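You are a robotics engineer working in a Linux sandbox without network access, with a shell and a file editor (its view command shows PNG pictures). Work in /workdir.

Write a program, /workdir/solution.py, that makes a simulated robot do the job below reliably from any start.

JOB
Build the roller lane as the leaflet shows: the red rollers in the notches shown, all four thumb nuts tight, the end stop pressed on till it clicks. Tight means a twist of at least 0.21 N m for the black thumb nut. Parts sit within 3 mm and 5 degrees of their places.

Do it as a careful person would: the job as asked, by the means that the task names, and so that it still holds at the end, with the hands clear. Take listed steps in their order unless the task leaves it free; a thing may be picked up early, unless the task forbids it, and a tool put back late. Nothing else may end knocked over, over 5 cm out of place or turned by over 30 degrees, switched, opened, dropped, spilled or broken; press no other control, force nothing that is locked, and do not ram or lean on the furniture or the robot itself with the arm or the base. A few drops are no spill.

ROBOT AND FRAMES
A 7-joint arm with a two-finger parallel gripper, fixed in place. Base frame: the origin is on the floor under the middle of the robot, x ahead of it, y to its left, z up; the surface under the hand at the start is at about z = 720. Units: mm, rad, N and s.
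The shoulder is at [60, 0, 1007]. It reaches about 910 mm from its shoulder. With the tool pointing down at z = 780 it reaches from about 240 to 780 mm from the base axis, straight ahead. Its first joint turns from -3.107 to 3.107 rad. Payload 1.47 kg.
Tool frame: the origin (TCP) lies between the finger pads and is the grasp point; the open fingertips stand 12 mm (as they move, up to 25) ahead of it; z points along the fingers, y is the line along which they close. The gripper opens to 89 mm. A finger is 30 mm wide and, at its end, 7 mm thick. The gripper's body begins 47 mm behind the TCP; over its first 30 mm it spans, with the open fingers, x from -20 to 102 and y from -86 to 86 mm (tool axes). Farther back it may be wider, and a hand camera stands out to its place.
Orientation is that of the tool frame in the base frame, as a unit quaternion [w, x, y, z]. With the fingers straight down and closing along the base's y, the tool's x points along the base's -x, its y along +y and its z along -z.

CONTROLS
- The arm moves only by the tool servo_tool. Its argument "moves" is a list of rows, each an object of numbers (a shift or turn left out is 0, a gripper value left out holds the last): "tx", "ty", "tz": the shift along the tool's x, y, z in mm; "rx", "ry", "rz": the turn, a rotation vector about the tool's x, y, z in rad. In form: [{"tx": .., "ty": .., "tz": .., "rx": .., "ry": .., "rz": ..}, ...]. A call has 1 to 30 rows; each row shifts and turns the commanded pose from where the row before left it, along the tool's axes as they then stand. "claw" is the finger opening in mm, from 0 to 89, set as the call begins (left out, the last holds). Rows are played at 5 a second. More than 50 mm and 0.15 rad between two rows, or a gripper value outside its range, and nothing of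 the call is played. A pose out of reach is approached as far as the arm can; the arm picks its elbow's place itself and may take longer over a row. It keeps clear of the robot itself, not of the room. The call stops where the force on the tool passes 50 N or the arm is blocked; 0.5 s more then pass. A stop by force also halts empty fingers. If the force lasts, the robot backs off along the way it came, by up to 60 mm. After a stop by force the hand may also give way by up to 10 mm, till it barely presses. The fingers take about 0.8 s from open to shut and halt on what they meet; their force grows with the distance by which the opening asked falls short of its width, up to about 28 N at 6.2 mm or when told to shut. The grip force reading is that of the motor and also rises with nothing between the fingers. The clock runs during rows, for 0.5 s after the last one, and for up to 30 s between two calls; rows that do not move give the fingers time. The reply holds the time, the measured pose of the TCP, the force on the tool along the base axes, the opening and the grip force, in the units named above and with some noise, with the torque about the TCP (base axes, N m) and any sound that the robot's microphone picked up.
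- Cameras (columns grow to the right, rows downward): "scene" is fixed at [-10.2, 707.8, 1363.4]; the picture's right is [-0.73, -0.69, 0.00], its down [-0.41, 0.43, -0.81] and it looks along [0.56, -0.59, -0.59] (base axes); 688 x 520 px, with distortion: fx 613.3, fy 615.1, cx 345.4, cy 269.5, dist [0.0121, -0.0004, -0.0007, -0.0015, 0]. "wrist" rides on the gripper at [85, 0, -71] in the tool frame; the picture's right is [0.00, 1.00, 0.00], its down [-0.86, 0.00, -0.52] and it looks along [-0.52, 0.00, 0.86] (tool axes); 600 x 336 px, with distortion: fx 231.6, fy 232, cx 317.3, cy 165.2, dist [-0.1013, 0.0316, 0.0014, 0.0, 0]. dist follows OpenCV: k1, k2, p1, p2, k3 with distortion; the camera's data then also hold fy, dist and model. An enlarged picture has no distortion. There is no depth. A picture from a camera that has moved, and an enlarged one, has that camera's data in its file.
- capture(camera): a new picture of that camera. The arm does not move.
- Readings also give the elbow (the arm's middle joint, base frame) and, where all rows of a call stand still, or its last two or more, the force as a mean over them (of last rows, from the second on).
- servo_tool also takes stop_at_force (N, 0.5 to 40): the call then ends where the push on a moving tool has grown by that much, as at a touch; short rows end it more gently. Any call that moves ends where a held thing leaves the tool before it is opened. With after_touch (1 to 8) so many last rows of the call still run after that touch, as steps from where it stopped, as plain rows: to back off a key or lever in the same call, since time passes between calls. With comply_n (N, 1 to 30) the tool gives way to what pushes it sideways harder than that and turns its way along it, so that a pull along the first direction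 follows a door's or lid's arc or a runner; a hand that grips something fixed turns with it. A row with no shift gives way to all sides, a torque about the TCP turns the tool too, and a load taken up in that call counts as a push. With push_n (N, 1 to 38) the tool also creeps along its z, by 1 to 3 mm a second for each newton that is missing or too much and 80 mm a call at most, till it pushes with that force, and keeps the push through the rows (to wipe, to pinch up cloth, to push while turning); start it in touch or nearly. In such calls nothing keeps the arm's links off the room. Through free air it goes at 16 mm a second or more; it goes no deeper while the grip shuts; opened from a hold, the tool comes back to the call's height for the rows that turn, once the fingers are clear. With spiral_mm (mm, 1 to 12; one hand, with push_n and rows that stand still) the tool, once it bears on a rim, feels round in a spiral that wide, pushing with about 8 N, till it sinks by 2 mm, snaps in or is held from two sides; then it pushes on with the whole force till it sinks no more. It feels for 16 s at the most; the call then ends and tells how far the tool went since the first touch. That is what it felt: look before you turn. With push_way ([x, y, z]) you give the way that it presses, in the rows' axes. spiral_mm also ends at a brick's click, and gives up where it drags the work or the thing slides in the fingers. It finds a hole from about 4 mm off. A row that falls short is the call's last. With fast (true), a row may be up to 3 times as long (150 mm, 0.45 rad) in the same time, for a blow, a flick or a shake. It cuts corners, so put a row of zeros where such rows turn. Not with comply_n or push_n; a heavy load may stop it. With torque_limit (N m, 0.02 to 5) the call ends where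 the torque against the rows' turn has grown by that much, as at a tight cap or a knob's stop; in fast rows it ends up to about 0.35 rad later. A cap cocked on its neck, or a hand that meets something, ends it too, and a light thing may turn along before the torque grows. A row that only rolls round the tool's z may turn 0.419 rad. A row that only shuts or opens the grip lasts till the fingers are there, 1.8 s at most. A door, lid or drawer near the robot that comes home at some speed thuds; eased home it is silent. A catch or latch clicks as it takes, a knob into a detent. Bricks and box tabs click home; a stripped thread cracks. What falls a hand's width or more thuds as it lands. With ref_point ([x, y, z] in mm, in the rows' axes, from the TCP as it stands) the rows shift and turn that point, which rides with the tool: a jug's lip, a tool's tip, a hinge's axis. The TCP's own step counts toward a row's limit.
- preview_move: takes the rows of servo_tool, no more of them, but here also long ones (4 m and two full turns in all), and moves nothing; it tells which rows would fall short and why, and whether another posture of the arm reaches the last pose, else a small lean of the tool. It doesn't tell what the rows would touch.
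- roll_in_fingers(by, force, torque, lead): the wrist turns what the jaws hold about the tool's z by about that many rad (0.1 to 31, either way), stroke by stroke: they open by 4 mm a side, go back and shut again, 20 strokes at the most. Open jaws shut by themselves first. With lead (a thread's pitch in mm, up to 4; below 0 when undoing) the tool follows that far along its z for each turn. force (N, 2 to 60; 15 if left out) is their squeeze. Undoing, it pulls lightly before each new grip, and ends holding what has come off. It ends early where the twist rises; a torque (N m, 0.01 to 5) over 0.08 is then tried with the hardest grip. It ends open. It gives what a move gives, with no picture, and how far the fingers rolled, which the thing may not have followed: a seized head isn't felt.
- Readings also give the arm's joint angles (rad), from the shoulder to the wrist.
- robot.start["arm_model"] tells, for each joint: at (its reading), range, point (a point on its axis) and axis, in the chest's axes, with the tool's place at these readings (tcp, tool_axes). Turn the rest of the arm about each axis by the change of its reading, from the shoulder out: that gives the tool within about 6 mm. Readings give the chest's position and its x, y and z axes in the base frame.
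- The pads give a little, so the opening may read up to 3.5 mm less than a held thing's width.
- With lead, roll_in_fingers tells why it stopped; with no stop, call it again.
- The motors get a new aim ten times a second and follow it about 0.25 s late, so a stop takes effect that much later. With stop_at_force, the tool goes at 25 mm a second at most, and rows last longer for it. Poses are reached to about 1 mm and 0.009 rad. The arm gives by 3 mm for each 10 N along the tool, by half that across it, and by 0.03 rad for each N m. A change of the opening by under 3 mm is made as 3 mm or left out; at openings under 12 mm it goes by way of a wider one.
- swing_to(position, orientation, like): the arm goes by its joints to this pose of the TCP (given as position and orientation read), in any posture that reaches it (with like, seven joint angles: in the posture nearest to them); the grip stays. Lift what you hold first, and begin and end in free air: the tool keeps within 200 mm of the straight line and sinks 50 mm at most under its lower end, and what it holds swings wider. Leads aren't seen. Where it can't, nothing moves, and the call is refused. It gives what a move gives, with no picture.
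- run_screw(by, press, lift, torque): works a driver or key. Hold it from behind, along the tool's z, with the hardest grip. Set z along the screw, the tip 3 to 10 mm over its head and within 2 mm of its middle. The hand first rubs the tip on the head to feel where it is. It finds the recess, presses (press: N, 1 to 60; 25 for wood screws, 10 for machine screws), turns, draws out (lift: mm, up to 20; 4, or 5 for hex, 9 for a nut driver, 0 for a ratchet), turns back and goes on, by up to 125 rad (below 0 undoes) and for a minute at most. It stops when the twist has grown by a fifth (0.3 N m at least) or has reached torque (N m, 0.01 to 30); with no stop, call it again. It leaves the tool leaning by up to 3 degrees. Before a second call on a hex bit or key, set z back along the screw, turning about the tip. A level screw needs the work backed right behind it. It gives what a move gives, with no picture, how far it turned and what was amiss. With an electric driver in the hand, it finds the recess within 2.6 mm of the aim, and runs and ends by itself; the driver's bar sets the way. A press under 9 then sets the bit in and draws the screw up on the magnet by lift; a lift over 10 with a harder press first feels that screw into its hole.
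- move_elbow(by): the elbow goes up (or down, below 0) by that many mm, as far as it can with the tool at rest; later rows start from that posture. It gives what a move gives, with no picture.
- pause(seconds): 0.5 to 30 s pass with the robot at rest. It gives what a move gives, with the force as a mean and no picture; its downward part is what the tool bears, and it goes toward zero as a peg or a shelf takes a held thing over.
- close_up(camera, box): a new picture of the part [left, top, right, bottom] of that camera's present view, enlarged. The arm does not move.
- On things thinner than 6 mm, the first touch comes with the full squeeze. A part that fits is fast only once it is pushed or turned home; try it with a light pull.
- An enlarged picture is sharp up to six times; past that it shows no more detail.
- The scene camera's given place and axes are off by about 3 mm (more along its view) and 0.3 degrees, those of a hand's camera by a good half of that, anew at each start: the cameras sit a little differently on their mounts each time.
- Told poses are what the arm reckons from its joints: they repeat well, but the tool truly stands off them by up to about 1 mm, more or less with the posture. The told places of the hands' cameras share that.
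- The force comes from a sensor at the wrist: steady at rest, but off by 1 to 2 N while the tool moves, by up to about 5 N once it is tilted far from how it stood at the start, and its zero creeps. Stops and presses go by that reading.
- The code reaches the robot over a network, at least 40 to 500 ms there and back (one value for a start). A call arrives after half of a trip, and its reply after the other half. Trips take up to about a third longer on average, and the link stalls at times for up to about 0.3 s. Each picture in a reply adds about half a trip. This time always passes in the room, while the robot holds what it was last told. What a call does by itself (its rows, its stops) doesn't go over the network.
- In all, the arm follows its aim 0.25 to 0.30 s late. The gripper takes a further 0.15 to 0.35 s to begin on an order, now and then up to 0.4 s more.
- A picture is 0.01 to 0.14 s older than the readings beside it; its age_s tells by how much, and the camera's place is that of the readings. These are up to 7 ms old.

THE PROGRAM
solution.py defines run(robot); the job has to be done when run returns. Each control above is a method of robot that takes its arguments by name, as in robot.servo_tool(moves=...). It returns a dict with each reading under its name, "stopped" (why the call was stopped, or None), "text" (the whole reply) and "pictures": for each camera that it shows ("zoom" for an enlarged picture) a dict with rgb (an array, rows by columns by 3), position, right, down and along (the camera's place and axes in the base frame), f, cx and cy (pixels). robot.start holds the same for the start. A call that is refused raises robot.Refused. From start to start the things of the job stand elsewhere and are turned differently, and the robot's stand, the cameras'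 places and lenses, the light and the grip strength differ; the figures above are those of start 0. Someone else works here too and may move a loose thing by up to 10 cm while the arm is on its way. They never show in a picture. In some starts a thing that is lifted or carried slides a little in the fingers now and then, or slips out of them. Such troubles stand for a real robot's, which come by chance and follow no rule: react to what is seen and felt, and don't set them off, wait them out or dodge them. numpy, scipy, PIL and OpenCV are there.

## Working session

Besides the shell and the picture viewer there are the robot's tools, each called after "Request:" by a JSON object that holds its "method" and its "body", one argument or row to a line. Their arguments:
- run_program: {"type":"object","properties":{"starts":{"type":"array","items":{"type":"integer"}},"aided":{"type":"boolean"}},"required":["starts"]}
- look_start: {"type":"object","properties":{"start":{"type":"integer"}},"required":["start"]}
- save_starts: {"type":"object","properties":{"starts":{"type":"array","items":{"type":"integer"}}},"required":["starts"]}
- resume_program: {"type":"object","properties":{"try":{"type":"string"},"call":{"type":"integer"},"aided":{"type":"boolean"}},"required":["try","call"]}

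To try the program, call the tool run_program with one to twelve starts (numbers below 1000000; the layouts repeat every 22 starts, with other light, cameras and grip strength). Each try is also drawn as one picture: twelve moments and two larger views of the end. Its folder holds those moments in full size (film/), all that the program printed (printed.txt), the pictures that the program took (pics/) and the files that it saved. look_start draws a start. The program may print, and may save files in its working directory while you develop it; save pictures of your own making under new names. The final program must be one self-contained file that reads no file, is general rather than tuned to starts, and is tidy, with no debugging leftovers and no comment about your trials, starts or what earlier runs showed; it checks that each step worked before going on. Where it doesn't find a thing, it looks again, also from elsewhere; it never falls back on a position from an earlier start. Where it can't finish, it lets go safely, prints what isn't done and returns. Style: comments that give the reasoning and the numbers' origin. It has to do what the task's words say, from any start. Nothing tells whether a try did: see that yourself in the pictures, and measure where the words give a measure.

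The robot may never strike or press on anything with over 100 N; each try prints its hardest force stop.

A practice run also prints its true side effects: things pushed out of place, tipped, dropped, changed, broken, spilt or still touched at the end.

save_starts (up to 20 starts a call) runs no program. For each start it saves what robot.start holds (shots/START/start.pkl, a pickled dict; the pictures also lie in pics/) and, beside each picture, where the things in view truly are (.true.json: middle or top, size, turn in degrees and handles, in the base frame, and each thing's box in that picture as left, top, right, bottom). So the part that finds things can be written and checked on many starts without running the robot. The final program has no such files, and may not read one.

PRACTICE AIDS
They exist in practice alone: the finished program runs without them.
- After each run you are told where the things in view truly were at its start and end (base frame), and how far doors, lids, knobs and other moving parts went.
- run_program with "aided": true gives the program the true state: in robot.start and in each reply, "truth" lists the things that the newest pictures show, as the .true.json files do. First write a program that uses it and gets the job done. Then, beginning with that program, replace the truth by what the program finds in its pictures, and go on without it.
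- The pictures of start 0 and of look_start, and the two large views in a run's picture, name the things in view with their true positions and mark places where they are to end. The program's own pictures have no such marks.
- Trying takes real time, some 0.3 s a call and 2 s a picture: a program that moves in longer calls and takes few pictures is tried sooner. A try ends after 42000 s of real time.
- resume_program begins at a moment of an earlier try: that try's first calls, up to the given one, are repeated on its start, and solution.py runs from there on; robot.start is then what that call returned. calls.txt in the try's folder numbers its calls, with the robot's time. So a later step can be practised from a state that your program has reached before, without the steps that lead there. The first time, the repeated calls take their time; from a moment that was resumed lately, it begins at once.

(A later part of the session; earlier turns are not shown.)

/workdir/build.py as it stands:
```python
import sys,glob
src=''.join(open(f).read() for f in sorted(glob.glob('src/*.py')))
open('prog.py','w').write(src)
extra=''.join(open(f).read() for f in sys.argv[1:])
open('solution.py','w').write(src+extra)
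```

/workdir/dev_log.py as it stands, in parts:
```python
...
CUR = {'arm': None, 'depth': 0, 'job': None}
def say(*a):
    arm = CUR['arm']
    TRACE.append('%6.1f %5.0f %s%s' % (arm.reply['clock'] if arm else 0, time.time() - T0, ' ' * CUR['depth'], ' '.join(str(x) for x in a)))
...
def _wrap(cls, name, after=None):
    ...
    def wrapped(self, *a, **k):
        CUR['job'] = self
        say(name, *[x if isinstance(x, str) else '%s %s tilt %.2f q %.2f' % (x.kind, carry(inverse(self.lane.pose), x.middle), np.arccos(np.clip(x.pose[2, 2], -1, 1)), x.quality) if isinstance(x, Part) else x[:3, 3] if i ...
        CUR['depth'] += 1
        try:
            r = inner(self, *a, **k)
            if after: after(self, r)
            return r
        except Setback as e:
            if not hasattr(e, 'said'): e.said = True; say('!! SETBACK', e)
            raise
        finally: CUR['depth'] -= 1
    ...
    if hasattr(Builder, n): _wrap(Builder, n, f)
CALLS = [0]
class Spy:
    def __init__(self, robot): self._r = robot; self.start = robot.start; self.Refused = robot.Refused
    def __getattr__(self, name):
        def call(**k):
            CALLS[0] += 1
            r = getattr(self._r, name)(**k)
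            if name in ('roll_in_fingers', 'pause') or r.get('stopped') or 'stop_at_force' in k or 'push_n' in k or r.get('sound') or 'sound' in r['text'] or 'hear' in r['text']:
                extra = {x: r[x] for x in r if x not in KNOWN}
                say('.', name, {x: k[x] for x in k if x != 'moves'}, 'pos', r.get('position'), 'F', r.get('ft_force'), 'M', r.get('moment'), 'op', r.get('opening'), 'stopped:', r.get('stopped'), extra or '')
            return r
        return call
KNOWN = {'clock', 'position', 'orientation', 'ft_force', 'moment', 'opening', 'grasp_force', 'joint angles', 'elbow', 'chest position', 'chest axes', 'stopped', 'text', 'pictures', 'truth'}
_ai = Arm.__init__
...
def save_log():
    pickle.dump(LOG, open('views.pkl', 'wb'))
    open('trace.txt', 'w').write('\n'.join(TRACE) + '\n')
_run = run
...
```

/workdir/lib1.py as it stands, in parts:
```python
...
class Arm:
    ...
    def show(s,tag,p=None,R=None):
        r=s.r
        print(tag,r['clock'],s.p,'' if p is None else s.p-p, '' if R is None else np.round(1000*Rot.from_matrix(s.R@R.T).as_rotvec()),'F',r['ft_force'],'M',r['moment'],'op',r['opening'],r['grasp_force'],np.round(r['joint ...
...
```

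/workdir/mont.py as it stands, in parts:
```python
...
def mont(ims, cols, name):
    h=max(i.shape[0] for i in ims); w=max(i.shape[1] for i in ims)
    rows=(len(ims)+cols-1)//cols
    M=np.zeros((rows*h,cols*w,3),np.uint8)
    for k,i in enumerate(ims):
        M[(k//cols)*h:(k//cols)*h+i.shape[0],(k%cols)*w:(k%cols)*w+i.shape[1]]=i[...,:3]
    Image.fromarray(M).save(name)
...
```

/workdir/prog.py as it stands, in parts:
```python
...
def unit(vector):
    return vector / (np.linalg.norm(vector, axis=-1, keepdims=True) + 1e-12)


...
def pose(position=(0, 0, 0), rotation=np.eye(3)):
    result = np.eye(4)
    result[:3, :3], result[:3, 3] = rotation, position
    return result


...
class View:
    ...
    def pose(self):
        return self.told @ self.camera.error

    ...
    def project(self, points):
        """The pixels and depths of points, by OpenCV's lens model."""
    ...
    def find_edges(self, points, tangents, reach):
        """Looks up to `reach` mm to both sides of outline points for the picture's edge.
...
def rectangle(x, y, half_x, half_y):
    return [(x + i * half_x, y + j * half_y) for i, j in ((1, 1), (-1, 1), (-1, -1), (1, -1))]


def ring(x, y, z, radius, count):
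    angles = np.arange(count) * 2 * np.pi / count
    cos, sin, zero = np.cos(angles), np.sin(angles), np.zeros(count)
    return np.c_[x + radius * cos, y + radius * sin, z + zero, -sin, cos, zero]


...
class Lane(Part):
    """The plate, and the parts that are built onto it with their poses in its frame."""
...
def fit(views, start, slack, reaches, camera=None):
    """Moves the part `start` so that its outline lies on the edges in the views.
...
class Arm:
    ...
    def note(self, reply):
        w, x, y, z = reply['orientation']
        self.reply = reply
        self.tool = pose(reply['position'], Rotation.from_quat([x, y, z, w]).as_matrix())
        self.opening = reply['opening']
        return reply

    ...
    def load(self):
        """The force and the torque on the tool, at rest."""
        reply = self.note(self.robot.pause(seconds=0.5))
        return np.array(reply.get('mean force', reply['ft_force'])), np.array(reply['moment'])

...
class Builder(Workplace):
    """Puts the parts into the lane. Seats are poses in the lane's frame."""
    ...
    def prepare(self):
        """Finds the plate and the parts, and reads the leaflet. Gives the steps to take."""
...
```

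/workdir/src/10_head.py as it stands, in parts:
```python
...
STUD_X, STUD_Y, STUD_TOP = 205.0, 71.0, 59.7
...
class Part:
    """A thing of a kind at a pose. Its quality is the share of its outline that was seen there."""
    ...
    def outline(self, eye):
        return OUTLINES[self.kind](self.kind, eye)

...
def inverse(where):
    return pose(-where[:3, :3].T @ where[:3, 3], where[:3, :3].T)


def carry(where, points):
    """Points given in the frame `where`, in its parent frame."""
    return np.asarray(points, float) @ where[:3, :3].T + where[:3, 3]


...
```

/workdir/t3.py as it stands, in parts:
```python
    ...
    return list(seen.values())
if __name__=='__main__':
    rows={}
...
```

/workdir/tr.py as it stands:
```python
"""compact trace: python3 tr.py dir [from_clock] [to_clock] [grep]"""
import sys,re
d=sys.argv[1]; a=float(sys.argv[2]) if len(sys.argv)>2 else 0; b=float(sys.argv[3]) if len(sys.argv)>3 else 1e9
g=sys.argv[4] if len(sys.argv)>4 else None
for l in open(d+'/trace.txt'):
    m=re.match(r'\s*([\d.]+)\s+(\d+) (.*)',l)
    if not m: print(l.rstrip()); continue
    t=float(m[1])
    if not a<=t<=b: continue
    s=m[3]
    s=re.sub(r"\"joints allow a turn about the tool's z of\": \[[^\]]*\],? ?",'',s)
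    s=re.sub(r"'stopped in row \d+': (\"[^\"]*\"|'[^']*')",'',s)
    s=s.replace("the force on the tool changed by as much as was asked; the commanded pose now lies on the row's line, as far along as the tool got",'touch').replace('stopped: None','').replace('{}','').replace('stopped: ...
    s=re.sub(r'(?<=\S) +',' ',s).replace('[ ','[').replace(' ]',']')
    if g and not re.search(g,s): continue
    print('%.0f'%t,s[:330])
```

```bash
cd /workdir && python3 tr.py runs/012_start0 699 1000 | cut -c1-300
```

```text
699   fit measure_lane lane views [142, 143, 144, 145] q 0.76 [0.64 0.76 0.84 0.77] moved [-1.34 -0.07 -0.] [0. -0. -1.]
699   fit measure_lane lane views [142, 143, 144, 145] q 0.77 [0.62 0.75 0.87 0.81] moved [-1.49 -0.1 -0.] [0. -0. -1.]
699  confirm guide [0. 71. 36.] call 442
699   fit confirm guide views [142, 143, 144, 145] q 1.00 [1. 1. 0. 0.] moved [0.49 -0.1 -0.14] [-0.4 -0.7 -0.]
699 install nut [205. 71. 52.] call 442
699  inspect nut [332.31 -53.26 2.21] tilt 0.04 q 0.91 call 442
707   fit inspect nut views [146, 147] q 0.85 [0.87 0.82] moved [0.23 0.23 0.85] [37.9 -75. -0.6]
707  pick nut [332.56 -53.52 3.04] tilt 0.04 q 0.85 call 446
710   fit pick nut views [146, 147, 148] q 0.90 [0.92 0.84 0.95] moved [-0.13 0.14 0.07] [33.3 -3.2 -0.1]
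712   . feel{ 5.0} pos [627.2, 351.3, 755.2] F [0.0, 0.0, 0.7] M [-0.02, 0.0, 0.01] op 44.4 
719   held [-0.06 -0. 20.19] x [0.55 0.84 -0.] z [-0. 0. -1.] open 28.0 lean [0.04 -0.05 0.] joints [0.7 0.83 -0.21 1.35 0.2 0.93 -0.55] model roll -0.45
722  measure_hold call 454
722   fit measure_hold nut views [149] q 1.00 [1.] moved [-0.88 -0.7 -0.16] [8.3 2.2 0.]
722   held [-1.13 -0.36 20.35] x [0.55 0.84 0.] z [-0.01 0.01 -1.] open 28.0 lean [-0. 0. 0.] joints [0.77 0.26 -0.31 2.1 0.11 0.8 -0.34] model roll -0.26
722  fit check_lane lane views [150] q 0.54 [0.54] moved [1.27 -0.34 0.] [-0. 0. 0.2]
722  measure_lane call 456
736   fit measure_lane lane views [151, 152, 153, 154] q 0.87 [0.88 0.89 0.88 0.83] moved [0.87 0.01 -0.] [-0. 0. 0.1]
736   fit measure_lane lane views [151, 152, 153, 154] q 0.86 [0.86 0.88 0.89 0.81] moved [0.76 0.04 -0.] [-0. 0. 0.1]
741  settle calls 1 miss [0.05 -0.24 0.04] [0.8 3.1 -1.3]
741  lower [504.45 226.04 810.06] call 466
741   . feel{ 4.0} pos [504.6, 225.9, 817.7] F [-1.0, -0.1, 1.1] M [-0.03, -0.08, 0.01] op 28.0 row 7: touch 
743   . feel{ 7.0} pos [504.6, 226.0, 817.6] F [-0.3, -0.5, 0.5] M [0.05, -0.02, 0.01] op 28.0 row 4: touch 
744   -> False
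746  measure_lane call 469
760   fit measure_lane lane views [155, 156, 157, 158] q 0.85 [0.83 0.89 0.86 0.84] moved [0.05 0.15 -0.] [-0. 0. -0.3]
760   fit measure_lane lane views [155, 156, 157, 158] q 0.85 [0.79 0.89 0.87 0.85] moved [-0.11 0.2 0.] [-0. 0. -0.2]
763  measure_hold call 478
763   fit measure_hold nut views [159] q 1.00 [1.] moved [-0.06 -0.14 -0.12] [-4.5 -1. 0.]
763   held [-1.28 -0.34 20.48] x [0.55 0.84 0.] z [-0. 0. -1.] open 28.0 lean [-0.01 0. 0.] joints [1.23 0.37 -0.8 2.08 0.34 0.84 -0.51] model roll -0.26
763  fit check_lane lane views [160] q 0.63 [0.63] moved [0.67 -0.58 0.] [-0. 0. -0.1]
771  settle calls 4 miss [-0.33 -0.24 0.21] [-0.6 -0.2 1.1]
771  lower [504.53 225.64 810.19] call 485
771   . feel{ 4.0} pos [504.1, 225.4, 810.5] F [-0.6, -0.5, 1.0] M [0.06, -0.07, 0.01] op 28.0 row 11: touch 
774   -> True
778  tighten [205. 71. 52.] call 489
783   settle calls 3 miss [0.19 -0.28 0.38] [-2. -0.4 -1.8]
783   . feel{ 5.0} pos [503.2, 225.3, 810.0] F [-0.5, 0.1, 0.4] M [-0.02, -0.08, 0.0] op 42.0 
786   . roll_in_fingers {'by': 31.0, 'lead': 1.0, 'torque': 0.3} pos [503.9, 225.5, 804.5] F [-0.5, -0.2, 0.1] M [0.02, -0.07, 0.0] op 41.6 {'mean force': [-0.47, -0.16, 0.48], 'fingers rolled': 19.024, 'strokes': 7}
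850   . roll_in_fingers {'by': 31.0, 'lead': 1.0, 'torque': 0.3} pos [503.1, 223.9, 801.0] F [0.1, -0.4, 0.5] M [0.05, 0.02, 0.0] op 41.2 {'mean force': [-0.18, 0.15, 0.45], 'fingers rolled': 15.708, 'strokes': 6}
913   . roll_in_fingers {'by': 31.0, 'lead': 1.0, 'torque': 0.3} pos [503.1, 224.9, 801.0] F [0.2, 0.0, 0.7] M [-0.01, 0.04, -0.01] op 40.4 stopped: the twist at the wrist rose to the torque asked for {'mean force': [0.1, 0.22, 0.71], 'fingers rolled': 2.443, 'strokes': 3}
938   . roll_in_fingers {'by': 1.0, 'lead': 1.0, 'torque': 0.3} pos [503.2, 224.9, 801.2] F [0.1, 0.1, 0.5] M [-0.02, 0.02, 0.0] op 41.2 stopped: the twist at the wrist rose to the torque asked for {'mean force': [0.11, 0.18, 0.54], 'fingers rolled': 0.017, 'strokes': 2}
952  measure_lane call 499
964   fit measure_lane lane views [161, 162, 163, 164] q 0.71 [0.51 0.73 0.85 0.75] moved [-0.57 -0.42 -0.] [0. -0. -1.3]
964   fit measure_lane lane views [161, 162, 163, 164] q 0.72 [0.53 0.72 0.86 0.77] moved [-0.71 -0.45 -0.] [0. 0. -0.9]
972  confirm nut [205. 71. 52.] call 511
972   fit confirm nut views [165, 166] q 0.83 [0.83 0.84] moved [0.66 -0.09 0.92] [-0.9 -6.5 0.]
972 install nut [-205. 71. 52.] call 511
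972  inspect nut [-281.14 -124.31 -2.17] tilt 0.06 q 0.91 call 511
977   fit inspect nut views [167, 168] q 0.92 [0.89 0.95] moved [-0.04 -0.63 -0.38] [14.8 30.7 -6.2]
977  pick nut [-281.76 -124.29 -2.58] tilt 0.06 q 0.92 call 515
980   fit pick nut views [167, 168, 169] q 0.88 [0.84 0.91 0.89] moved [-0.08 -0.3 -0.32] [-56.7 7.7 -0.5]
981   . feel{ 5.0} pos [698.9, -259.8, 746.6] F [0.6, 0.1, 0.5] M [-0.02, 0.08, 0.0] op 44.0 
988   held [1.28 0. 17.82] x [0.87 -0.5 -0.] z [-0. 0. -1.] open 28.0 lean [0. -0. 0.] joints [-0.08 1.06 -0.57 1.05 0.55 1.16 -0.09] model roll 0.14
991  measure_hold call 523
991   fit measure_hold nut views [170] q 0.98 [0.98] moved [-1.03 0.99 -0.21] [-14.4 -39.4 -0.]
991   held [-0.1 -0.34 18.04] x [0.86 -0.5 -0.04] z [-0.05 0.01 -1.] open 28.0 lean [-0. 0. 0.] joints [0.4 0.3 -0.81 2.17 0.3 0.79 -0.09] model roll 0.13
991  fit check_lane lane views [171] q 0.55 [0.55] moved [0.56 -0.7 -0.] [-0. 0. -0.3]
997  settle calls 3 miss [0.2 0.13 0.09] [-0.3 4.3 1.3]
997  lower [504.2 -186.03 807.51] call 529
997   . feel{ 4.0} pos [504.2, -186.2, 815.7] F [0.3, 0.4, 1.1] M [-0.03, 0.03, 0.0] op 28.0 row 7: touch 
999   . feel{ 7.0} pos [504.1, -186.1, 815.6] F [-0.2, 0.4, 1.3] M [-0.02, 0.01, 0.0] op 28.0 row 4: touch 
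```

```bash
cd /workdir && python3 tr.py runs/012_start0 1000 1460 'feel|held|lower|settle|pick|inspect|measure_hold|check_lane' | cut -c1-220
```

```text
1020  measure_hold call 541
1020   fit measure_hold nut views [176] q 1.00 [1.] moved [-0.12 0.1 -0.14] [-8.1 -0.4 0.]
1020   held [-0.24 -0.37 18.19] x [0.86 -0.5 -0.04] z [-0.05 0. -1.] open 28.0 lean [0.04 0.02 0.] joints [0.48 0.38 -0.94 2.12 0.44 0.88 0.58] model roll 0.88
1020  fit check_lane lane views [177] q 0.56 [0.56] moved [0.05 -0.27 0.] [-0. 0. 1.2]
1025  settle calls 2 miss [0.38 -0.12 0.06] [-2. -1.2 0.7]
1025  lower [503.42 -186.68 807.64] call 546
1025   . feel{ 4.0} pos [503.7, -187.4, 816.2] F [-0.5, 0.2, 1.7] M [-0.03, -0.05, -0.01] op 28.0 row 7: touch 
1027   . feel{ 7.0} pos [503.7, -187.4, 816.2] F [-0.4, 0.0, 1.4] M [0.01, -0.03, 0.0] op 28.0 row 5: touch 
1047  measure_hold call 558
1047   fit measure_hold nut views [182] q 1.00 [1.] moved [-0.07 0.04 -0.06] [-1.1 2.7 -0.]
1047   held [-0.32 -0.37 18.25] x [0.86 -0.5 -0.04] z [-0.05 -0. -1.] open 28.0 lean [0.05 0.01 0.] joints [0.52 0.4 -0.98 2.12 0.48 0.89 0.56] model roll 0.88
1047  fit check_lane lane views [183] q 0.57 [0.57] moved [-0.06 -0.18 0.] [-0. 0. 1.5]
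1050  settle calls 1 miss [-0.02 0.08 -0.19] [-0.9 1.5 -3.6]
1050  lower [503.42 -186.78 807.69] call 562
1050   . feel{ 4.0} pos [503.7, -186.6, 815.4] F [-0.2, 0.5, 1.1] M [-0.07, 0.02, 0.0] op 28.0 row 7: touch 
1052   . feel{ 7.0} pos [503.8, -186.5, 815.4] F [0.0, 0.1, 0.4] M [-0.02, 0.0, 0.0] op 28.0 row 4: touch 
1072  measure_hold call 574
1072   fit measure_hold nut views [188] q 1.00 [1.] moved [-0.02 0.01 -0.] [0.8 -0.8 -0.]
1072   held [-0.34 -0.37 18.25] x [0.86 -0.5 -0.04] z [-0.05 -0. -1.] open 28.0 lean [0.04 0.01 0.] joints [0.53 0.39 -1. 2.12 0.48 0.88 0.56] model roll 0.88
1072  fit check_lane lane views [189] q 0.55 [0.55] moved [-0.14 -0.24 0.] [-0. 0. 1.1]
1075  settle calls 1 miss [-0.1 -0.31 0.21] [1.6 3.4 3.6]
1075  lower [503.4 -186.79 807.69] call 578
1075   . feel{ 4.0} pos [503.7, -186.1, 810.2] F [-0.1, 0.1, 0.7] M [-0.03, -0.01, 0.0] op 28.0 row 11: touch 
1087   settle calls 2 miss [0.15 -0.4 0.12] [4.3 1.3 -1.]
1087   . feel{ 5.0} pos [503.6, -185.4, 809.0] F [-0.1, 0.5, 1.3] M [-0.07, -0.02, 0.0] op 41.6 
1274  inspect nut [-330.39 -53.28 4.81] tilt 0.05 q 0.88 call 603
1279   fit inspect nut views [196, 197] q 0.86 [0.83 0.89] moved [-0.26 -1.43 -1.85] [-53.9 -53.3 -0.8]
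1279  pick nut [-331.77 -52.95 2.93] tilt 0.03 q 0.86 call 607
1282   fit pick nut views [196, 197, 198] q 0.89 [0.84 0.93 0.91] moved [0.12 0.06 0.1] [-22.7 -23.5 -0.1]
1284   . feel{ 5.0} pos [626.9, -311.6, 754.6] F [0.2, 0.2, 0.9] M [-0.02, 0.03, 0.01] op 44.0 
1290   held [-0.27 0. 19.95] x [0.89 -0.45 -0.] z [-0. 0. -1.] open 28.0 lean [-0.05 -0.04 0.] joints [-0.06 0.85 -0.59 1.45 0.51 0.94 -0.31] model roll -0.02
1293  measure_hold call 615
1293   fit measure_hold nut views [199] q 0.95 [0.95] moved [-1.06 1. -0.27] [52.1 45.4 -0.]
1293   held [-1.67 -0.42 20.22] x [0.89 -0.45 0.04] z [0.06 0.03 -1.] open 28.0 lean [0. 0. 0.] joints [0.16 0.71 -0.62 1.53 0.45 1.05 -0.11] model roll 0.16
1293  fit check_lane lane views [200] q 0.51 [0.51] moved [0.65 -0.05 -0.] [0. 0. -1.]
1296  settle calls 1 miss [0.27 0.11 0.29] [-1.7 -2.5 0.9]
1296  lower [646.03 -185.81 809.81] call 619
1296   . feel{ 4.0} pos [646.4, -186.1, 818.0] F [-0.4, -0.3, 1.4] M [0.06, -0.01, 0.0] op 28.0 row 7: touch 
1298   . feel{ 7.0} pos [645.9, -185.6, 817.8] F [-0.9, 0.5, 1.4] M [0.04, 0.04, 0.0] op 28.0 row 5: touch 
1321  measure_hold call 631
1321   fit measure_hold nut views [205] q 0.91 [0.91] moved [-0.21 0.13 -0.2] [13.8 15.1 -0.]
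1321   held [-1.92 -0.45 20.4] x [0.89 -0.45 0.06] z [0.08 0.03 -1.] open 28.0 lean [-0.05 -0.04 0.] joints [0.21 0.68 -0.64 1.61 0.43 0.94 -0.09] model roll 0.19
1321  fit check_lane lane views [206] q 0.52 [0.52] moved [0.83 -0.14 -0.] [0. 0. -0.6]
1324  settle calls 1 miss [0.26 -0.03 0.58] [-0.3 3.3 -0.8]
1324  lower [645.74 -185.77 810.02] call 635
1324   . feel{ 4.0} pos [645.7, -186.3, 818.4] F [-0.6, -0.4, 1.6] M [0.08, -0.02, 0.01] op 28.0 row 7: touch 
1326   . feel{ 7.0} pos [646.4, -186.4, 818.1] F [-0.3, -0.2, 1.4] M [0.04, 0.01, 0.0] op 28.0 row 5: touch 
1348  measure_hold call 647
1348   fit measure_hold nut views [211] q 0.88 [0.88] moved [-0.12 0.13 -0.1] [4.3 -2.5 0.]
1348   held [-2.09 -0.52 20.49] x [0.89 -0.45 0.06] z [0.08 0.04 -1.] open 28.0 lean [-0.07 -0.06 0.] joints [0.24 0.66 -0.66 1.65 0.44 0.91 -0.1] model roll 0.19
1348  fit check_lane lane views [212] q 0.49 [0.49] moved [0.83 -0.21 -0.] [0. 0. -0.4]
1351  settle calls 1 miss [-0.11 -0.14 -0.12] [-4.3 0.7 0.7]
1351  lower [645.91 -185.96 810.12] call 651
1351   . feel{ 4.0} pos [646.8, -185.9, 818.0] F [-0.3, -0.2, 1.5] M [0.06, 0.0, 0.01] op 28.0 row 7: touch 
1353   . feel{ 7.0} pos [646.8, -186.0, 818.0] F [-0.3, -0.1, 1.6] M [0.03, 0.03, 0.0] op 28.0 row 5: touch 
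1375  measure_hold call 663
1375   fit measure_hold nut views [217] q 0.91 [0.91] moved [-0.05 -0. -0.02] [1. 7.9 0.]
1375   held [-2.14 -0.49 20.5] x [0.89 -0.45 0.06] z [0.09 0.03 -1.] open 28.0 lean [-0.07 -0.05 0.] joints [0.25 0.68 -0.68 1.63 0.45 0.92 -0.1] model roll 0.20
1375  fit check_lane lane views [218] q 0.50 [0.5] moved [0.98 -0.06 -0.] [0. 0. -0.4]
1378  settle calls 1 miss [0.06 0.16 0.26] [0.3 -2.4 1.1]
1378  lower [645.84 -185.96 810.14] call 667
1378   . feel{ 4.0} pos [645.9, -186.4, 818.2] F [-0.1, -0.1, 1.7] M [0.02, 0.04, 0.0] op 28.0 row 8: touch 
1380   . feel{ 7.0} pos [646.0, -186.4, 818.2] F [-0.1, 0.1, 1.3] M [0.01, 0.05, 0.0] op 28.0 row 5: touch 
1386   . feel{ 4.0} pos [628.0, -311.1, 754.6] F [-0.1, 0.1, 1.8] M [0.03, 0.05, 0.0] op 28.0 row 15: touch 
1418  inspect nut [-333.86 -57.25 1.43] tilt 0.25 q 0.76 call 691
1426   fit inspect nut views [225, 226] q 0.91 [0.86 0.95] moved [-0.34 1.08 2.09] [14.7 273.4 -3123.1]
1426  pick nut [-332.3 -56.88 3.19] tilt 0.07 q 0.91 call 695
1430   fit pick nut views [225, 226, 227] q 0.91 [0.88 0.91 0.93] moved [-0.1 -0.12 -0.02] [-34.3 45.9 -0.2]
1431   . feel{ 5.0} pos [630.1, -312.6, 754.2] F [-0.5, -0.1, 1.1] M [0.01, -0.06, 0.01] op 43.6 
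1438   held [-0.1 -0. 19.83] x [-0.96 0.27 0.] z [-0. 0. -1.] open 27.6 lean [-0.04 -0.06 0.] joints [-0.23 0.79 -0.36 1.46 0.33 0.88 -0.42] model roll -0.23
1441  measure_hold call 703
1441   fit measure_hold nut views [228] q 0.89 [0.89] moved [1.54 -0.79 -0.35] [-40.7 -63.8 0.]
1441   held [-1.8 -0.34 20.18] x [-0.96 0.27 -0.06] z [0.07 0.02 -1.] open 27.2 lean [0.01 0. 0.] joints [-0.01 0.65 -0.39 1.54 0.28 1.01 -0.2] model roll -0.03
1441  fit check_lane lane views [229] q 0.54 [0.54] moved [0.7 -0.15 -0.] [-0. 0. -0.8]
1446  settle calls 2 miss [-0.23 -0.19 0.11] [2.4 -1.4 0.7]
1446  lower [645.83 -186.01 809.79] call 708
1446   . feel{ 4.0} pos [645.8, -185.8, 818.2] F [0.0, 0.1, 1.4] M [-0.02, 0.05, 0.0] op 27.2 row 7: touch 
1448   . feel{ 7.0} pos [646.3, -185.9, 818.2] F [0.2, -0.1, 1.3] M [0.01, 0.02, 0.0] op 27.2 row 5: touch 
```

```bash
cd /workdir && cat > show.py <<'E'
"""python3 show.py dir out cols scale idx... : views with their last fit"""
from off import *
def unpack(f):
    kind,p,q,built=f[:4]
    if kind=='lane':
        L=Lane(p); L.built=[Part(k,w) for k,w in built]; return L
    return Part(kind,p)
if __name__=='__main__':
    d,out,cols,scale=sys.argv[1],sys.argv[2],int(sys.argv[3]),float(sys.argv[4])
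    V,cam=load(d,use_error=True)
    ims=[]
    for a in sys.argv[5:]:
        plain=a.endswith('p'); i=int(a.rstrip('p')); v=V[i]
        fits=v.entry['fits']
        items=[] if plain else [unpack(f) for f in {f[0]:f for f in fits}.values()]
        im=draw(v,items,scale)
        cv2.putText(im,'%d %s'%(i,v.entry['tag'][:40]),(3,12),0,0.4,(0,255,0),1)
        ims.append(im)
    mont(ims,cols,'v/'+out+'.png')
E
python3 show.py runs/012_start0 a 3 1 149 199 228 151 152 153 142 143 200
```

```text
(no output)
```

View /workdir/v/a.png

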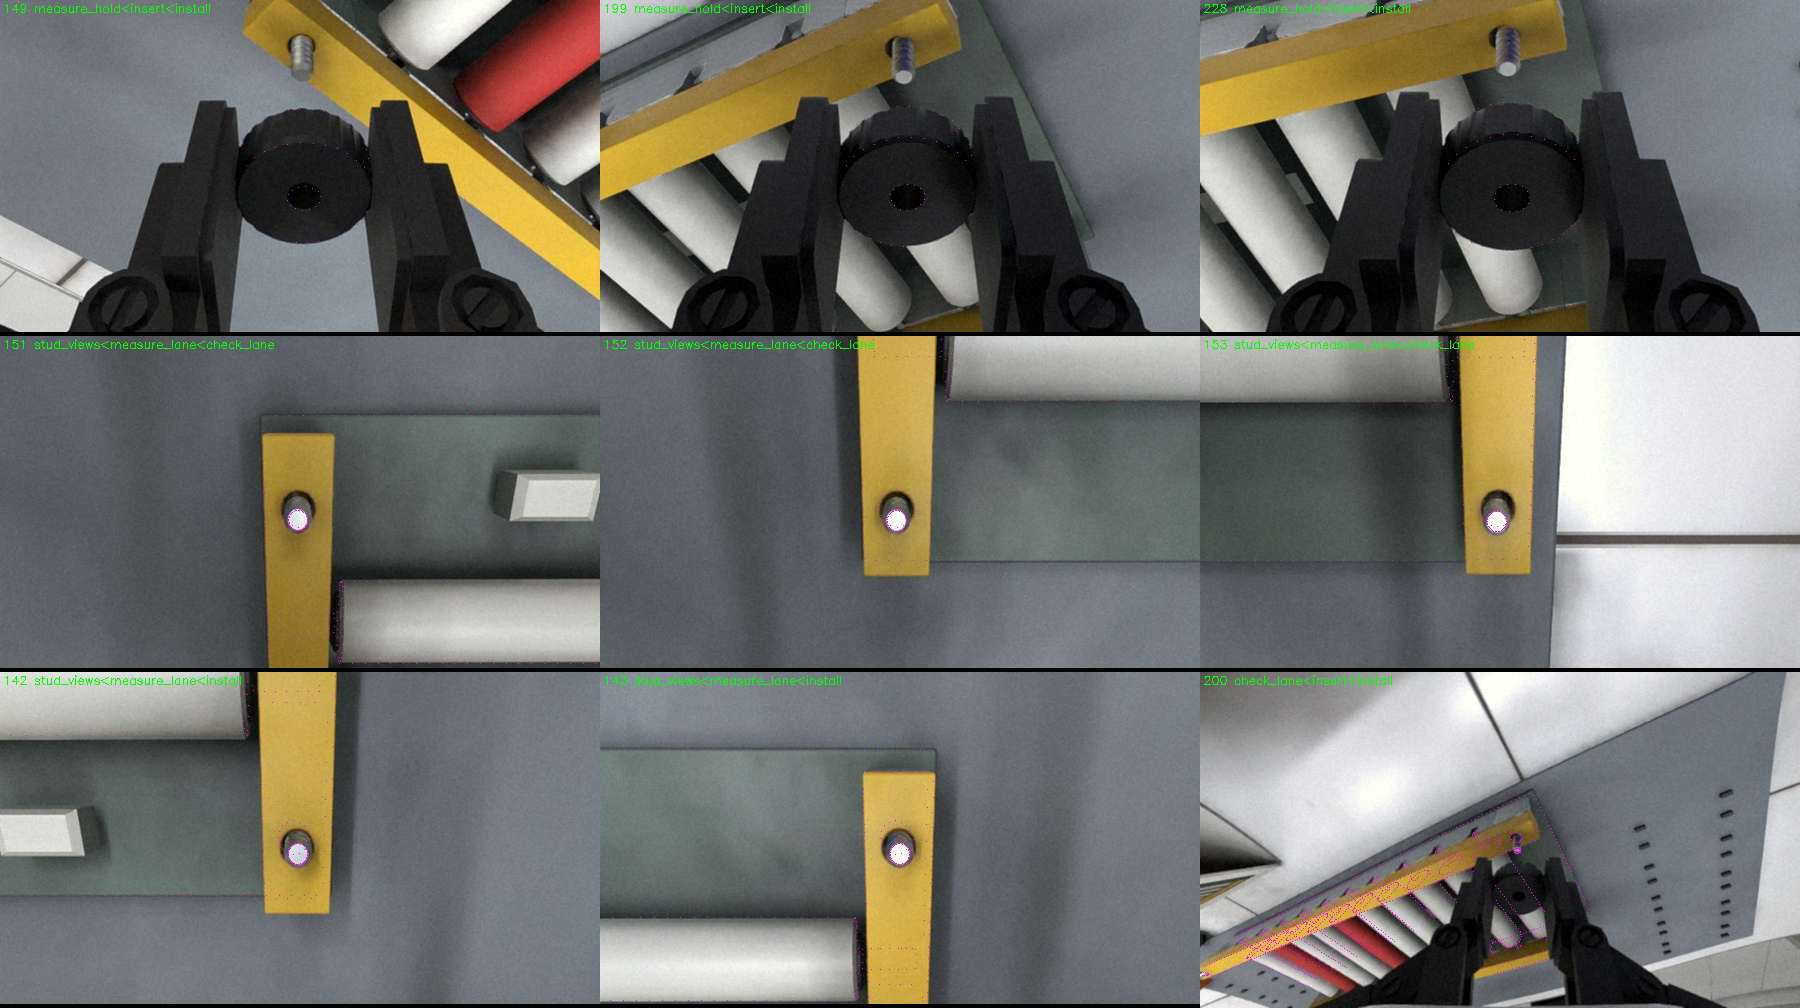

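```bash
cd /workdir && cat > crop.py <<'E'
"""python3 crop.py dir out cols half scale idx[:kind]... : crops around the fitted thing"""
from show import *
def crop(v, part, centre, half, scale, gamma=0.55, dots=True):
    c=v.project(centre[None])[0][0]; 
    im=(255*(np.clip(v.image,0,255)/255)**gamma).astype(np.uint8)
    M=np.array([[scale,0,scale*(half-c[0])],[0,scale,scale*(half-c[1])]],float)
    out=cv2.warpAffine(im,M,(int(2*half*scale),)*2,flags=cv2.INTER_CUBIC)
    if dots:
        o=part.outline(carry(inverse(part.pose),v.eye)); p=carry(part.pose,o[:,:3])
        for x,y in v.project(p)[0]:
            cv2.circle(out,(int(round(M[0,0]*x+M[0,2])),int(round(M[1,1]*y+M[1,2]))),1,(255,0,255),-1)
    return out
if __name__=='__main__':
    d,out,cols,half,scale=sys.argv[1],sys.argv[2],int(sys.argv[3]),float(sys.argv[4]),float(sys.argv[5])
    V,cam=load(d,use_error=True); ims=[]
    for a in sys.argv[6:]:
        v=V[int(a.rstrip('p'))]; part=unpack(v.entry['fits'][-1]); c=part.middle
        if part.kind=='lane':
            S=carry(part.pose,np.c_[rectangle(0,0,STUD_X,STUD_Y),np.full(4,STUD_TOP)]); c=S[np.argmin(np.linalg.norm(S-v.eye,axis=1))]
        im=crop(v,part,c,half,scale,dots=not a.endswith('p')); cv2.putText(im,a,(3,12),0,0.4,(0,255,0),1); ims.append(im)
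    mont(ims,cols,'v/'+out+'.png')
E
python3 crop.py runs/012_start0 a 4 90 2.5 146 147 148 149 165 166 170 199; python3 crop.py runs/012_start0 b 4 35 5 151 152 153 154
```

```text
(no output)
```

View /workdir/v/a.png

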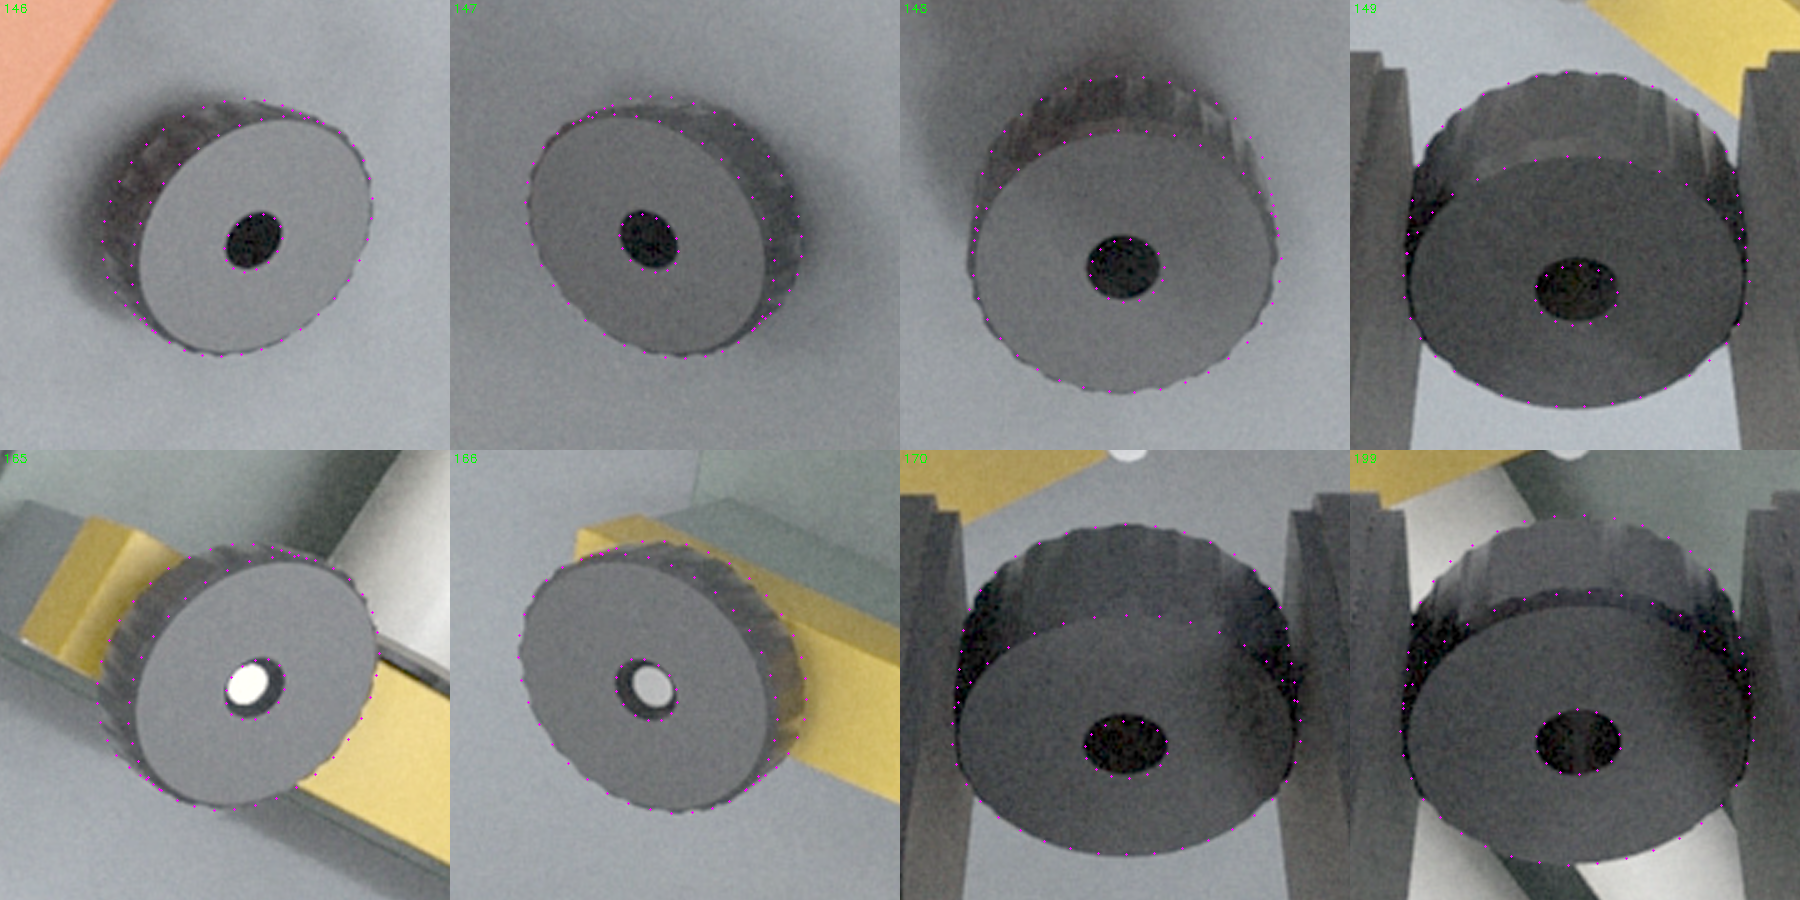

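View /workdir/v/b.png

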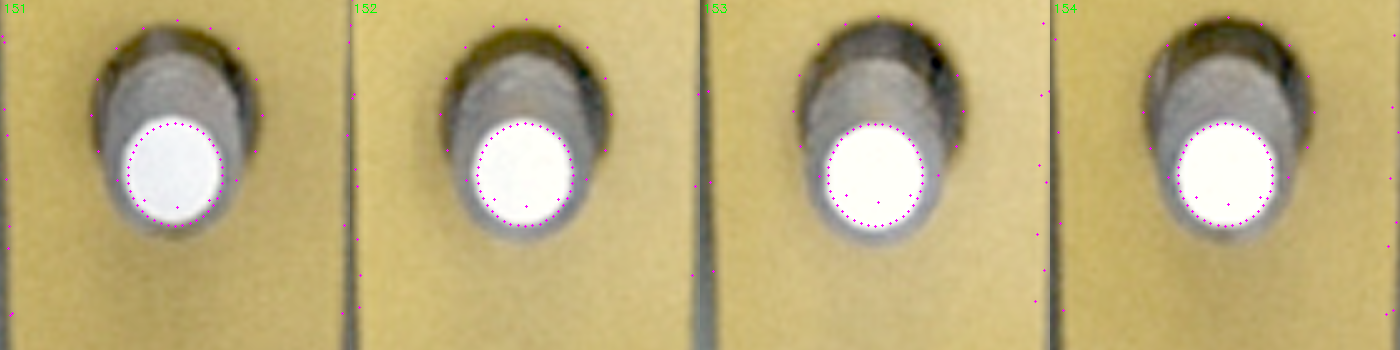

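```bash
cd /workdir && cat > t10.py <<'E'
from show import *
import prog
V,cam=load('runs/012_start0',use_error=True)
lane=unpack(V[145].entry['fits'][1]) if V[145].entry['fits'][1][0]=='lane' else None
class Shape(Part):
    def __init__(s,w,f): super().__init__('x',w); s.f=f
    def outline(s,eye): return s.f(eye)
for idx in ((146,147,148),(165,166),(167,168,169),(194,195),(196,197,198),(225,226,227)):
    vs=[V[i] for i in idx]; nut=unpack(vs[0].entry['fits'][-1])
    top=pose(carry(nut.pose,(0,0,8)))
    h=fit(vs,Shape(top,lambda e:ring(0,0,0,3.3,40)),(2,2,2,1e-5,1e-5,1e-5),(1.5,1,1,0.7))
    out=[]
    for name,r,z,sel in (('hole',3.3,0,0),('face near',13.0,0,1),('face far',13.0,0,-1),('knurl far',13.8,-1,-1),('bottom',13.8,-11,1)):
        res=[]
        for v in vs:
            eye=carry(inverse(h.pose),v.eye); R=ring(0,0,z,r,60); d=R[:,:2]@unit(eye[:2])/r
            if sel: R=R[d*sel>0.7]
            P=carry(h.pose,R[:,:3]); o,c,ch,sp=v.find_edges(P,R[:,3:],0.6 if 'face' in name else 1.0)
            rad=unit(R[:,:3]*(1,1,0)); k=(ch*rad).sum(1)
            res.append((np.median(o/k),np.median(c)))
        out.append(name+' '+' '.join('%.2f(%.2f)'%x for x in res))
    print(idx,h.middle,'|',' | '.join(out))
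E
python3 t10.py
cat > solution.py <<'E'
def run(robot):
    print(robot.start['text'][:900])
E
```

```text
(146, 147, 148) [627.66 352.26 742.73] | hole -0.07(0.71) -0.06(0.53) -0.09(0.56) | face near 0.02(0.49) 0.12(0.21) 0.10(0.15) | face far 0.41(0.21) 0.20(0.25) 0.24(0.30) | knurl far 0.29(0.22) -0.01(0.25) 0.09(0.30) | bottom -0.24(0.09) 0.60(0.12) -0.23(0.10)
(165, 166) [503.95 225.32 792.65] | hole -0.15(0.52) -0.04(0.44) | face near 0.17(0.36) -0.05(0.22) | face far 0.17(0.39) 0.29(0.37) | knurl far -0.03(0.38) -0.01(0.35) | bottom -0.20(0.19) -0.36(0.24)
(167, 168, 169) [ 698.64 -262.48  736.75] | hole -0.03(0.49) -0.06(0.58) -0.03(0.48) | face near 0.04(0.25) -0.12(0.31) 0.31(0.15) | face far 0.27(0.64) 0.43(0.67) -0.18(0.56) | knurl far 0.03(0.58) 0.10(0.58) -0.32(0.55) | bottom -0.29(0.04) -0.27(0.11) -0.13(0.16)
(194, 195) [ 503.63 -185.3   792.21] | hole -0.04(0.44) -0.04(0.48) | face near 0.10(0.23) 0.06(0.33) | face far 0.30(0.37) 0.18(0.42) | knurl far 0.08(0.36) -0.04(0.41) | bottom -0.20(0.19) -0.24(0.18)
(196, 197, 198) [ 627.44 -312.3   742.41] | hole -0.06(0.56) -0.08(0.64) -0.01(0.51) | face near -0.03(0.25) 0.20(0.35) 0.04(0.21) | face far 0.42(0.33) 0.24(0.28) 0.19(0.26) | knurl far 0.16(0.32) -0.01(0.28) -0.01(0.25) | bottom 0.72(0.22) 0.00(0.11) -0.20(0.11)
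(225, 226, 227) [ 631.15 -313.    742.49] | hole -0.05(0.58) -0.09(0.69) -0.00(0.51) | face near 0.11(0.25) 0.09(0.36) 0.02(0.19) | face far 0.31(0.34) 0.32(0.29) 0.21(0.28) | knurl far 0.01(0.33) 0.10(0.28) -0.03(0.28) | bottom -0.28(0.12) -0.23(0.08) -0.25(0.16)
```

Request:
{"method": "resume_program", "body": {
  "try": "runs/012_start1",
  "call": 27
}}

```text
start 1: the program ran to its end; ended at 44 s after 0 calls; force stops 0; side effects: none; picture: runs/013_start1/film.png
truly, at the start (base frame, mm): notched rail middle [409.0, -80.0, 740.0], turned -90.0 degrees; yellow guide middle [327.0, -80.0, 734.0], turned -90.0 degrees; notched rail middle [368.0, -80.0, 740.0], turned -90.0 degrees; yellow guide middle [282.0, -105.0, 734.0], turned -93.0 degrees; white roller middle [411.0, 260.0, 738.0], turned -90.0 degrees; red brake roller middle [463.0, -420.0, 738.0], turned -90.0 degrees; white roller middle [307.0, 260.0, 738.0], turned -90.0 degrees; white roller middle [359.0, -420.0, 738.0], turned -90.0 degrees; red brake roller middle [461.0, 414.0, 732.0], turned 18.0 degrees; white roller middle [585.0, -493.0, 738.0], turned -26.0 degrees; white roller middle [359.0, 260.0, 738.0], turned -90.0 degrees; white roller middle [411.0, -420.0, 738.0], turned -90.0 degrees; white roller middle [515.0, 260.0, 738.0], turned -90.0 degrees; white roller middle [307.0, -420.0, 738.0], turned -90.0 degrees; black thumb nut middle [577.0, 192.0, 734.0], turned -90.0 degrees; black thumb nut middle [577.0, 252.0, 734.0], turned -90.0 degrees
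truly, at the end (base frame, mm): notched rail middle [409.0, -80.0, 740.0], turned -90.0 degrees; yellow guide middle [327.0, -80.0, 734.0], turned -90.0 degrees; notched rail middle [368.0, -80.0, 740.0], turned -90.0 degrees; yellow guide middle [282.0, -105.0, 734.0], turned -93.0 degrees; white roller middle [411.0, 260.0, 738.0], turned -90.0 degrees; white roller middle [307.0, 260.0, 738.0], turned -90.0 degrees; red brake roller middle [461.0, 414.0, 732.0], turned 18.0 degrees; white roller middle [359.0, 260.0, 738.0], turned -90.0 degrees; white roller middle [515.0, 260.0, 738.0], turned -90.0 degrees; black thumb nut middle [577.0, 192.0, 734.0], turned -90.0 degrees; black thumb nut middle [577.0, 252.0, 734.0], turned -90.0 degrees; black thumb nut middle [560.0, -352.0, 734.0], turned 2.0 degrees; end stop middle [577.0, 312.0, 759.0], turned -90.0 degrees; lane bed middle [524.0, -80.0, 758.0], turned -90.0 degrees; lane kit board middle [442.0, -80.0, 725.0], turned -90.0 degrees; near empty carton flap middle [779.0, -185.0, 1004.0], turned to 212.0 degrees (shut 0.0, open 190.0)
truly, parts that move: near empty carton flap turns from 0 (shut) to 190 (open) degrees: 212 at the start, 212 to 212 on the way, 212 at the end
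clock: 44.3
position: [524.6, -66.8, 889.4]
orientation: [0.017, 0.926, -0.371, -0.073]
ft_force: [0.3, -0.4, 0.2]
moment: [0.05, 0.05, -0.01]
opening: 88.9
grasp_force: 0.0
joint angles: [0.473, 1.199, -1.442, 1.346, -2.056, -1.653, 3.06]
elbow: [329.0, 78.9, 1107.1]
out of reach, approached as far as the arm can: row 8 (row 8: joint 6, 7 at its end (1 is at the shoulder); short by 3.0 mm and 0.07 rad)
joints allow a turn about the tool's z of: [0.0, -6.283]
chest position: [-0.1, 0.1, 1007.2]
chest axes: [[1.0, 0.0001, 0.0], [-0.0001, 1.0, 0.0], [0.0, 0.0, 1.0]]
```

```bash
cd /workdir && python3 - <<'E'
p='dev_log.py'; s=open(p).read()
s=s.replace("""            r = getattr(self._r, name)(**k)
""","""            r = getattr(self._r, name)(**k)
            if 'joint angles' in r and name not in ('capture', 'close_up'):
                JOINTS.append('%d %.1f %s %s %s j %s elbow %s' % (CALLS[0], r['clock'], name, r['position'], r['orientation'], r['joint angles'], r['elbow']))
            for l in r['text'].split('\\n'):
                if 'short' in l or 'reach' in l: say('. SHORT', CALLS[0], l[:200], r.get('joint angles'))
""")
s=s.replace("CALLS = [0]\n","""CALLS, JOINTS, STATES = [0], [], {}
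def freeze(o):
    if isinstance(o, (Spy,)): return None
    if type(o).__name__ in ('Builder', 'Arm', 'Camera', 'Part', 'Lane'):
        d = dict(o.__dict__)
        if 'lens' in d: d['lens'] = dict(d['lens'], rgb=d['lens']['rgb'].shape)
        if 'reply' in d: d['reply'] = {k: v for k, v in d['reply'].items() if k in ('clock', 'joint angles', 'stopped')}
        return {'__cls': type(o).__name__, 'd': {k: freeze(v) for k, v in d.items()}}
    if isinstance(o, (list, tuple)): return type(o)(freeze(v) for v in o)
    if isinstance(o, dict): return {k: freeze(v) for k, v in o.items()}
    if isinstance(o, np.ndarray): return {'__arr': o.tolist()}
    if isinstance(o, np.generic): return o.item()
    return o
def thaw(o):
    if isinstance(o, dict) and '__cls' in o:
        x = object.__new__(globals()[o['__cls']]); x.__dict__.update({k: thaw(v) for k, v in o['d'].items()})
        if hasattr(x, 'lens'): x.lens['rgb'] = np.zeros(x.lens['rgb'], np.uint8); x.gains = x.gains.astype(np.float32)
        return x
    if isinstance(o, dict) and '__arr' in o: return np.array(o['__arr'])
    if isinstance(o, (list, tuple)): return type(o)(thaw(v) for v in o)
    if isinstance(o, dict): return {k: thaw(v) for k, v in o.items()}
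    return o
""")
s=s.replace("""        CUR['job'] = self
""","""        CUR['job'] = self
        if name in ('install', 'recover'): STATES[CALLS[0]] = freeze(self)
""")
s=s.replace("""    open('trace.txt', 'w')""","""    pickle.dump(STATES, open('states.pkl', 'wb'))
    open('joints.txt', 'w').write('\\n'.join(JOINTS) + '\\n')
    open('trace.txt', 'w')""")
open(p,'w').write(s)
E
cat > resume.py <<'E'
"""python3 resume.py dir call [extra dev file] : builds solution.py that goes on from a saved state"""
import sys,pickle,subprocess
d,call=sys.argv[1],int(sys.argv[2])
S=pickle.load(open(d+'/states.pkl','rb'))[call]
open('dev_resume.py','w').write('''
STATE = %r
CALLS[0] = %d
def _init(self, robot):
    self.__dict__.update(thaw(STATE).__dict__)
    self.arm.robot = robot; CUR['arm'] = self.arm
    self.arm.note(robot.pause(seconds=0.5))
    for k, v in DEFAULTS.items(): self.__dict__.setdefault(k, v)
Builder.__init__ = _init
DEFAULTS = {}
''' % (S,call))
subprocess.run(['python3','build.py','dev_log.py','dev_resume.py']+sys.argv[3:])
E
python3 build.py dev_log.py; cat >> solution.py <<'E'
def _run(robot):
    b = Builder(robot); b.prepare()
E
```

```text
(no output)
```

Request:
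{"method": "run_program", "body": {
  "starts": [1]
}}

```text
start 1: the program ran to its end; ended at 45 s after 27 calls; force stops 0; side effects: none; picture: runs/014_start1/film.png
truly, at the start (base frame, mm): notched rail middle [409.0, -80.0, 740.0], turned -90.0 degrees; yellow guide middle [327.0, -80.0, 734.0], turned -90.0 degrees; notched rail middle [368.0, -80.0, 740.0], turned -90.0 degrees; yellow guide middle [282.0, -105.0, 734.0], turned -93.0 degrees; white roller middle [411.0, 260.0, 738.0], turned -90.0 degrees; red brake roller middle [463.0, -420.0, 738.0], turned -90.0 degrees; white roller middle [307.0, 260.0, 738.0], turned -90.0 degrees; white roller middle [359.0, -420.0, 738.0], turned -90.0 degrees; red brake roller middle [461.0, 414.0, 732.0], turned 18.0 degrees; white roller middle [585.0, -493.0, 738.0], turned -26.0 degrees; white roller middle [359.0, 260.0, 738.0], turned -90.0 degrees; white roller middle [411.0, -420.0, 738.0], turned -90.0 degrees; white roller middle [515.0, 260.0, 738.0], turned -90.0 degrees; white roller middle [307.0, -420.0, 738.0], turned -90.0 degrees; black thumb nut middle [577.0, 192.0, 734.0], turned -90.0 degrees; black thumb nut middle [577.0, 252.0, 734.0], turned -90.0 degrees
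truly, at the end (base frame, mm): notched rail middle [409.0, -80.0, 740.0], turned -90.0 degrees; yellow guide middle [327.0, -80.0, 734.0], turned -90.0 degrees; notched rail middle [368.0, -80.0, 740.0], turned -90.0 degrees; yellow guide middle [282.0, -105.0, 734.0], turned -93.0 degrees; white roller middle [411.0, 260.0, 738.0], turned -90.0 degrees; white roller middle [307.0, 260.0, 738.0], turned -90.0 degrees; red brake roller middle [461.0, 414.0, 732.0], turned 18.0 degrees; white roller middle [359.0, 260.0, 738.0], turned -90.0 degrees; white roller middle [515.0, 260.0, 738.0], turned -90.0 degrees; black thumb nut middle [577.0, 192.0, 734.0], turned -90.0 degrees; black thumb nut middle [577.0, 252.0, 734.0], turned -90.0 degrees; end stop middle [577.0, 312.0, 759.0], turned -90.0 degrees; lane bed middle [524.0, -80.0, 758.0], turned -90.0 degrees; lane kit board middle [442.0, -80.0, 725.0], turned -90.0 degrees; near empty carton flap middle [779.0, -185.0, 1004.0], turned to 212.0 degrees (shut 0.0, open 190.0); lane leaflet middle [754.0, 223.0, 853.0], turned -90.0 degrees
truly, parts that move: near empty carton flap turns from 0 (shut) to 190 (open) degrees: 212 at the start, 212 to 212 on the way, 212 at the end
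ilder(robot); b.prepare()
                        ~~~~~~~~~^^
  File "solution.py", line 1523, in prepare
    self.calibrate()
    ~~~~~~~~~~~~~~^^
  File "solution.py", line 1601, in wrapped
    r = inner(self, *a, **k)
  File "solution.py", line 1201, in calibrate
    views = [self.look(middle, 230, yaw * np.pi, off=0.2, lean=lean, points=frame)
             ~~~~~~~~~^^^^^^^^^^^^^^^^^^^^^^^^^^^^^^^^^^^^^^^^^^^^^^^^^^^^^^^^^^^^
  File "solution.py", line 1127, in look
    self.travel(tool)
    ~~~~~~~~~~~^^^^^^
  File "solution.py", line 1112, in travel
    return arm.move(*route, step=30.0 if self.held else 45.0, **options)
           ~~~~~~~~^^^^^^^^^^^^^^^^^^^^^^^^^^^^^^^^^^^^^^^^^^^^^^^^^^^^^
  File "solution.py", line 845, in move
    raise Setback('the arm did not get there (%s)' % (self.reply['stopped'] or 'fell short'))
<run_path>.Setback: the arm did not get there (fell short)

calls 27 real 28
```

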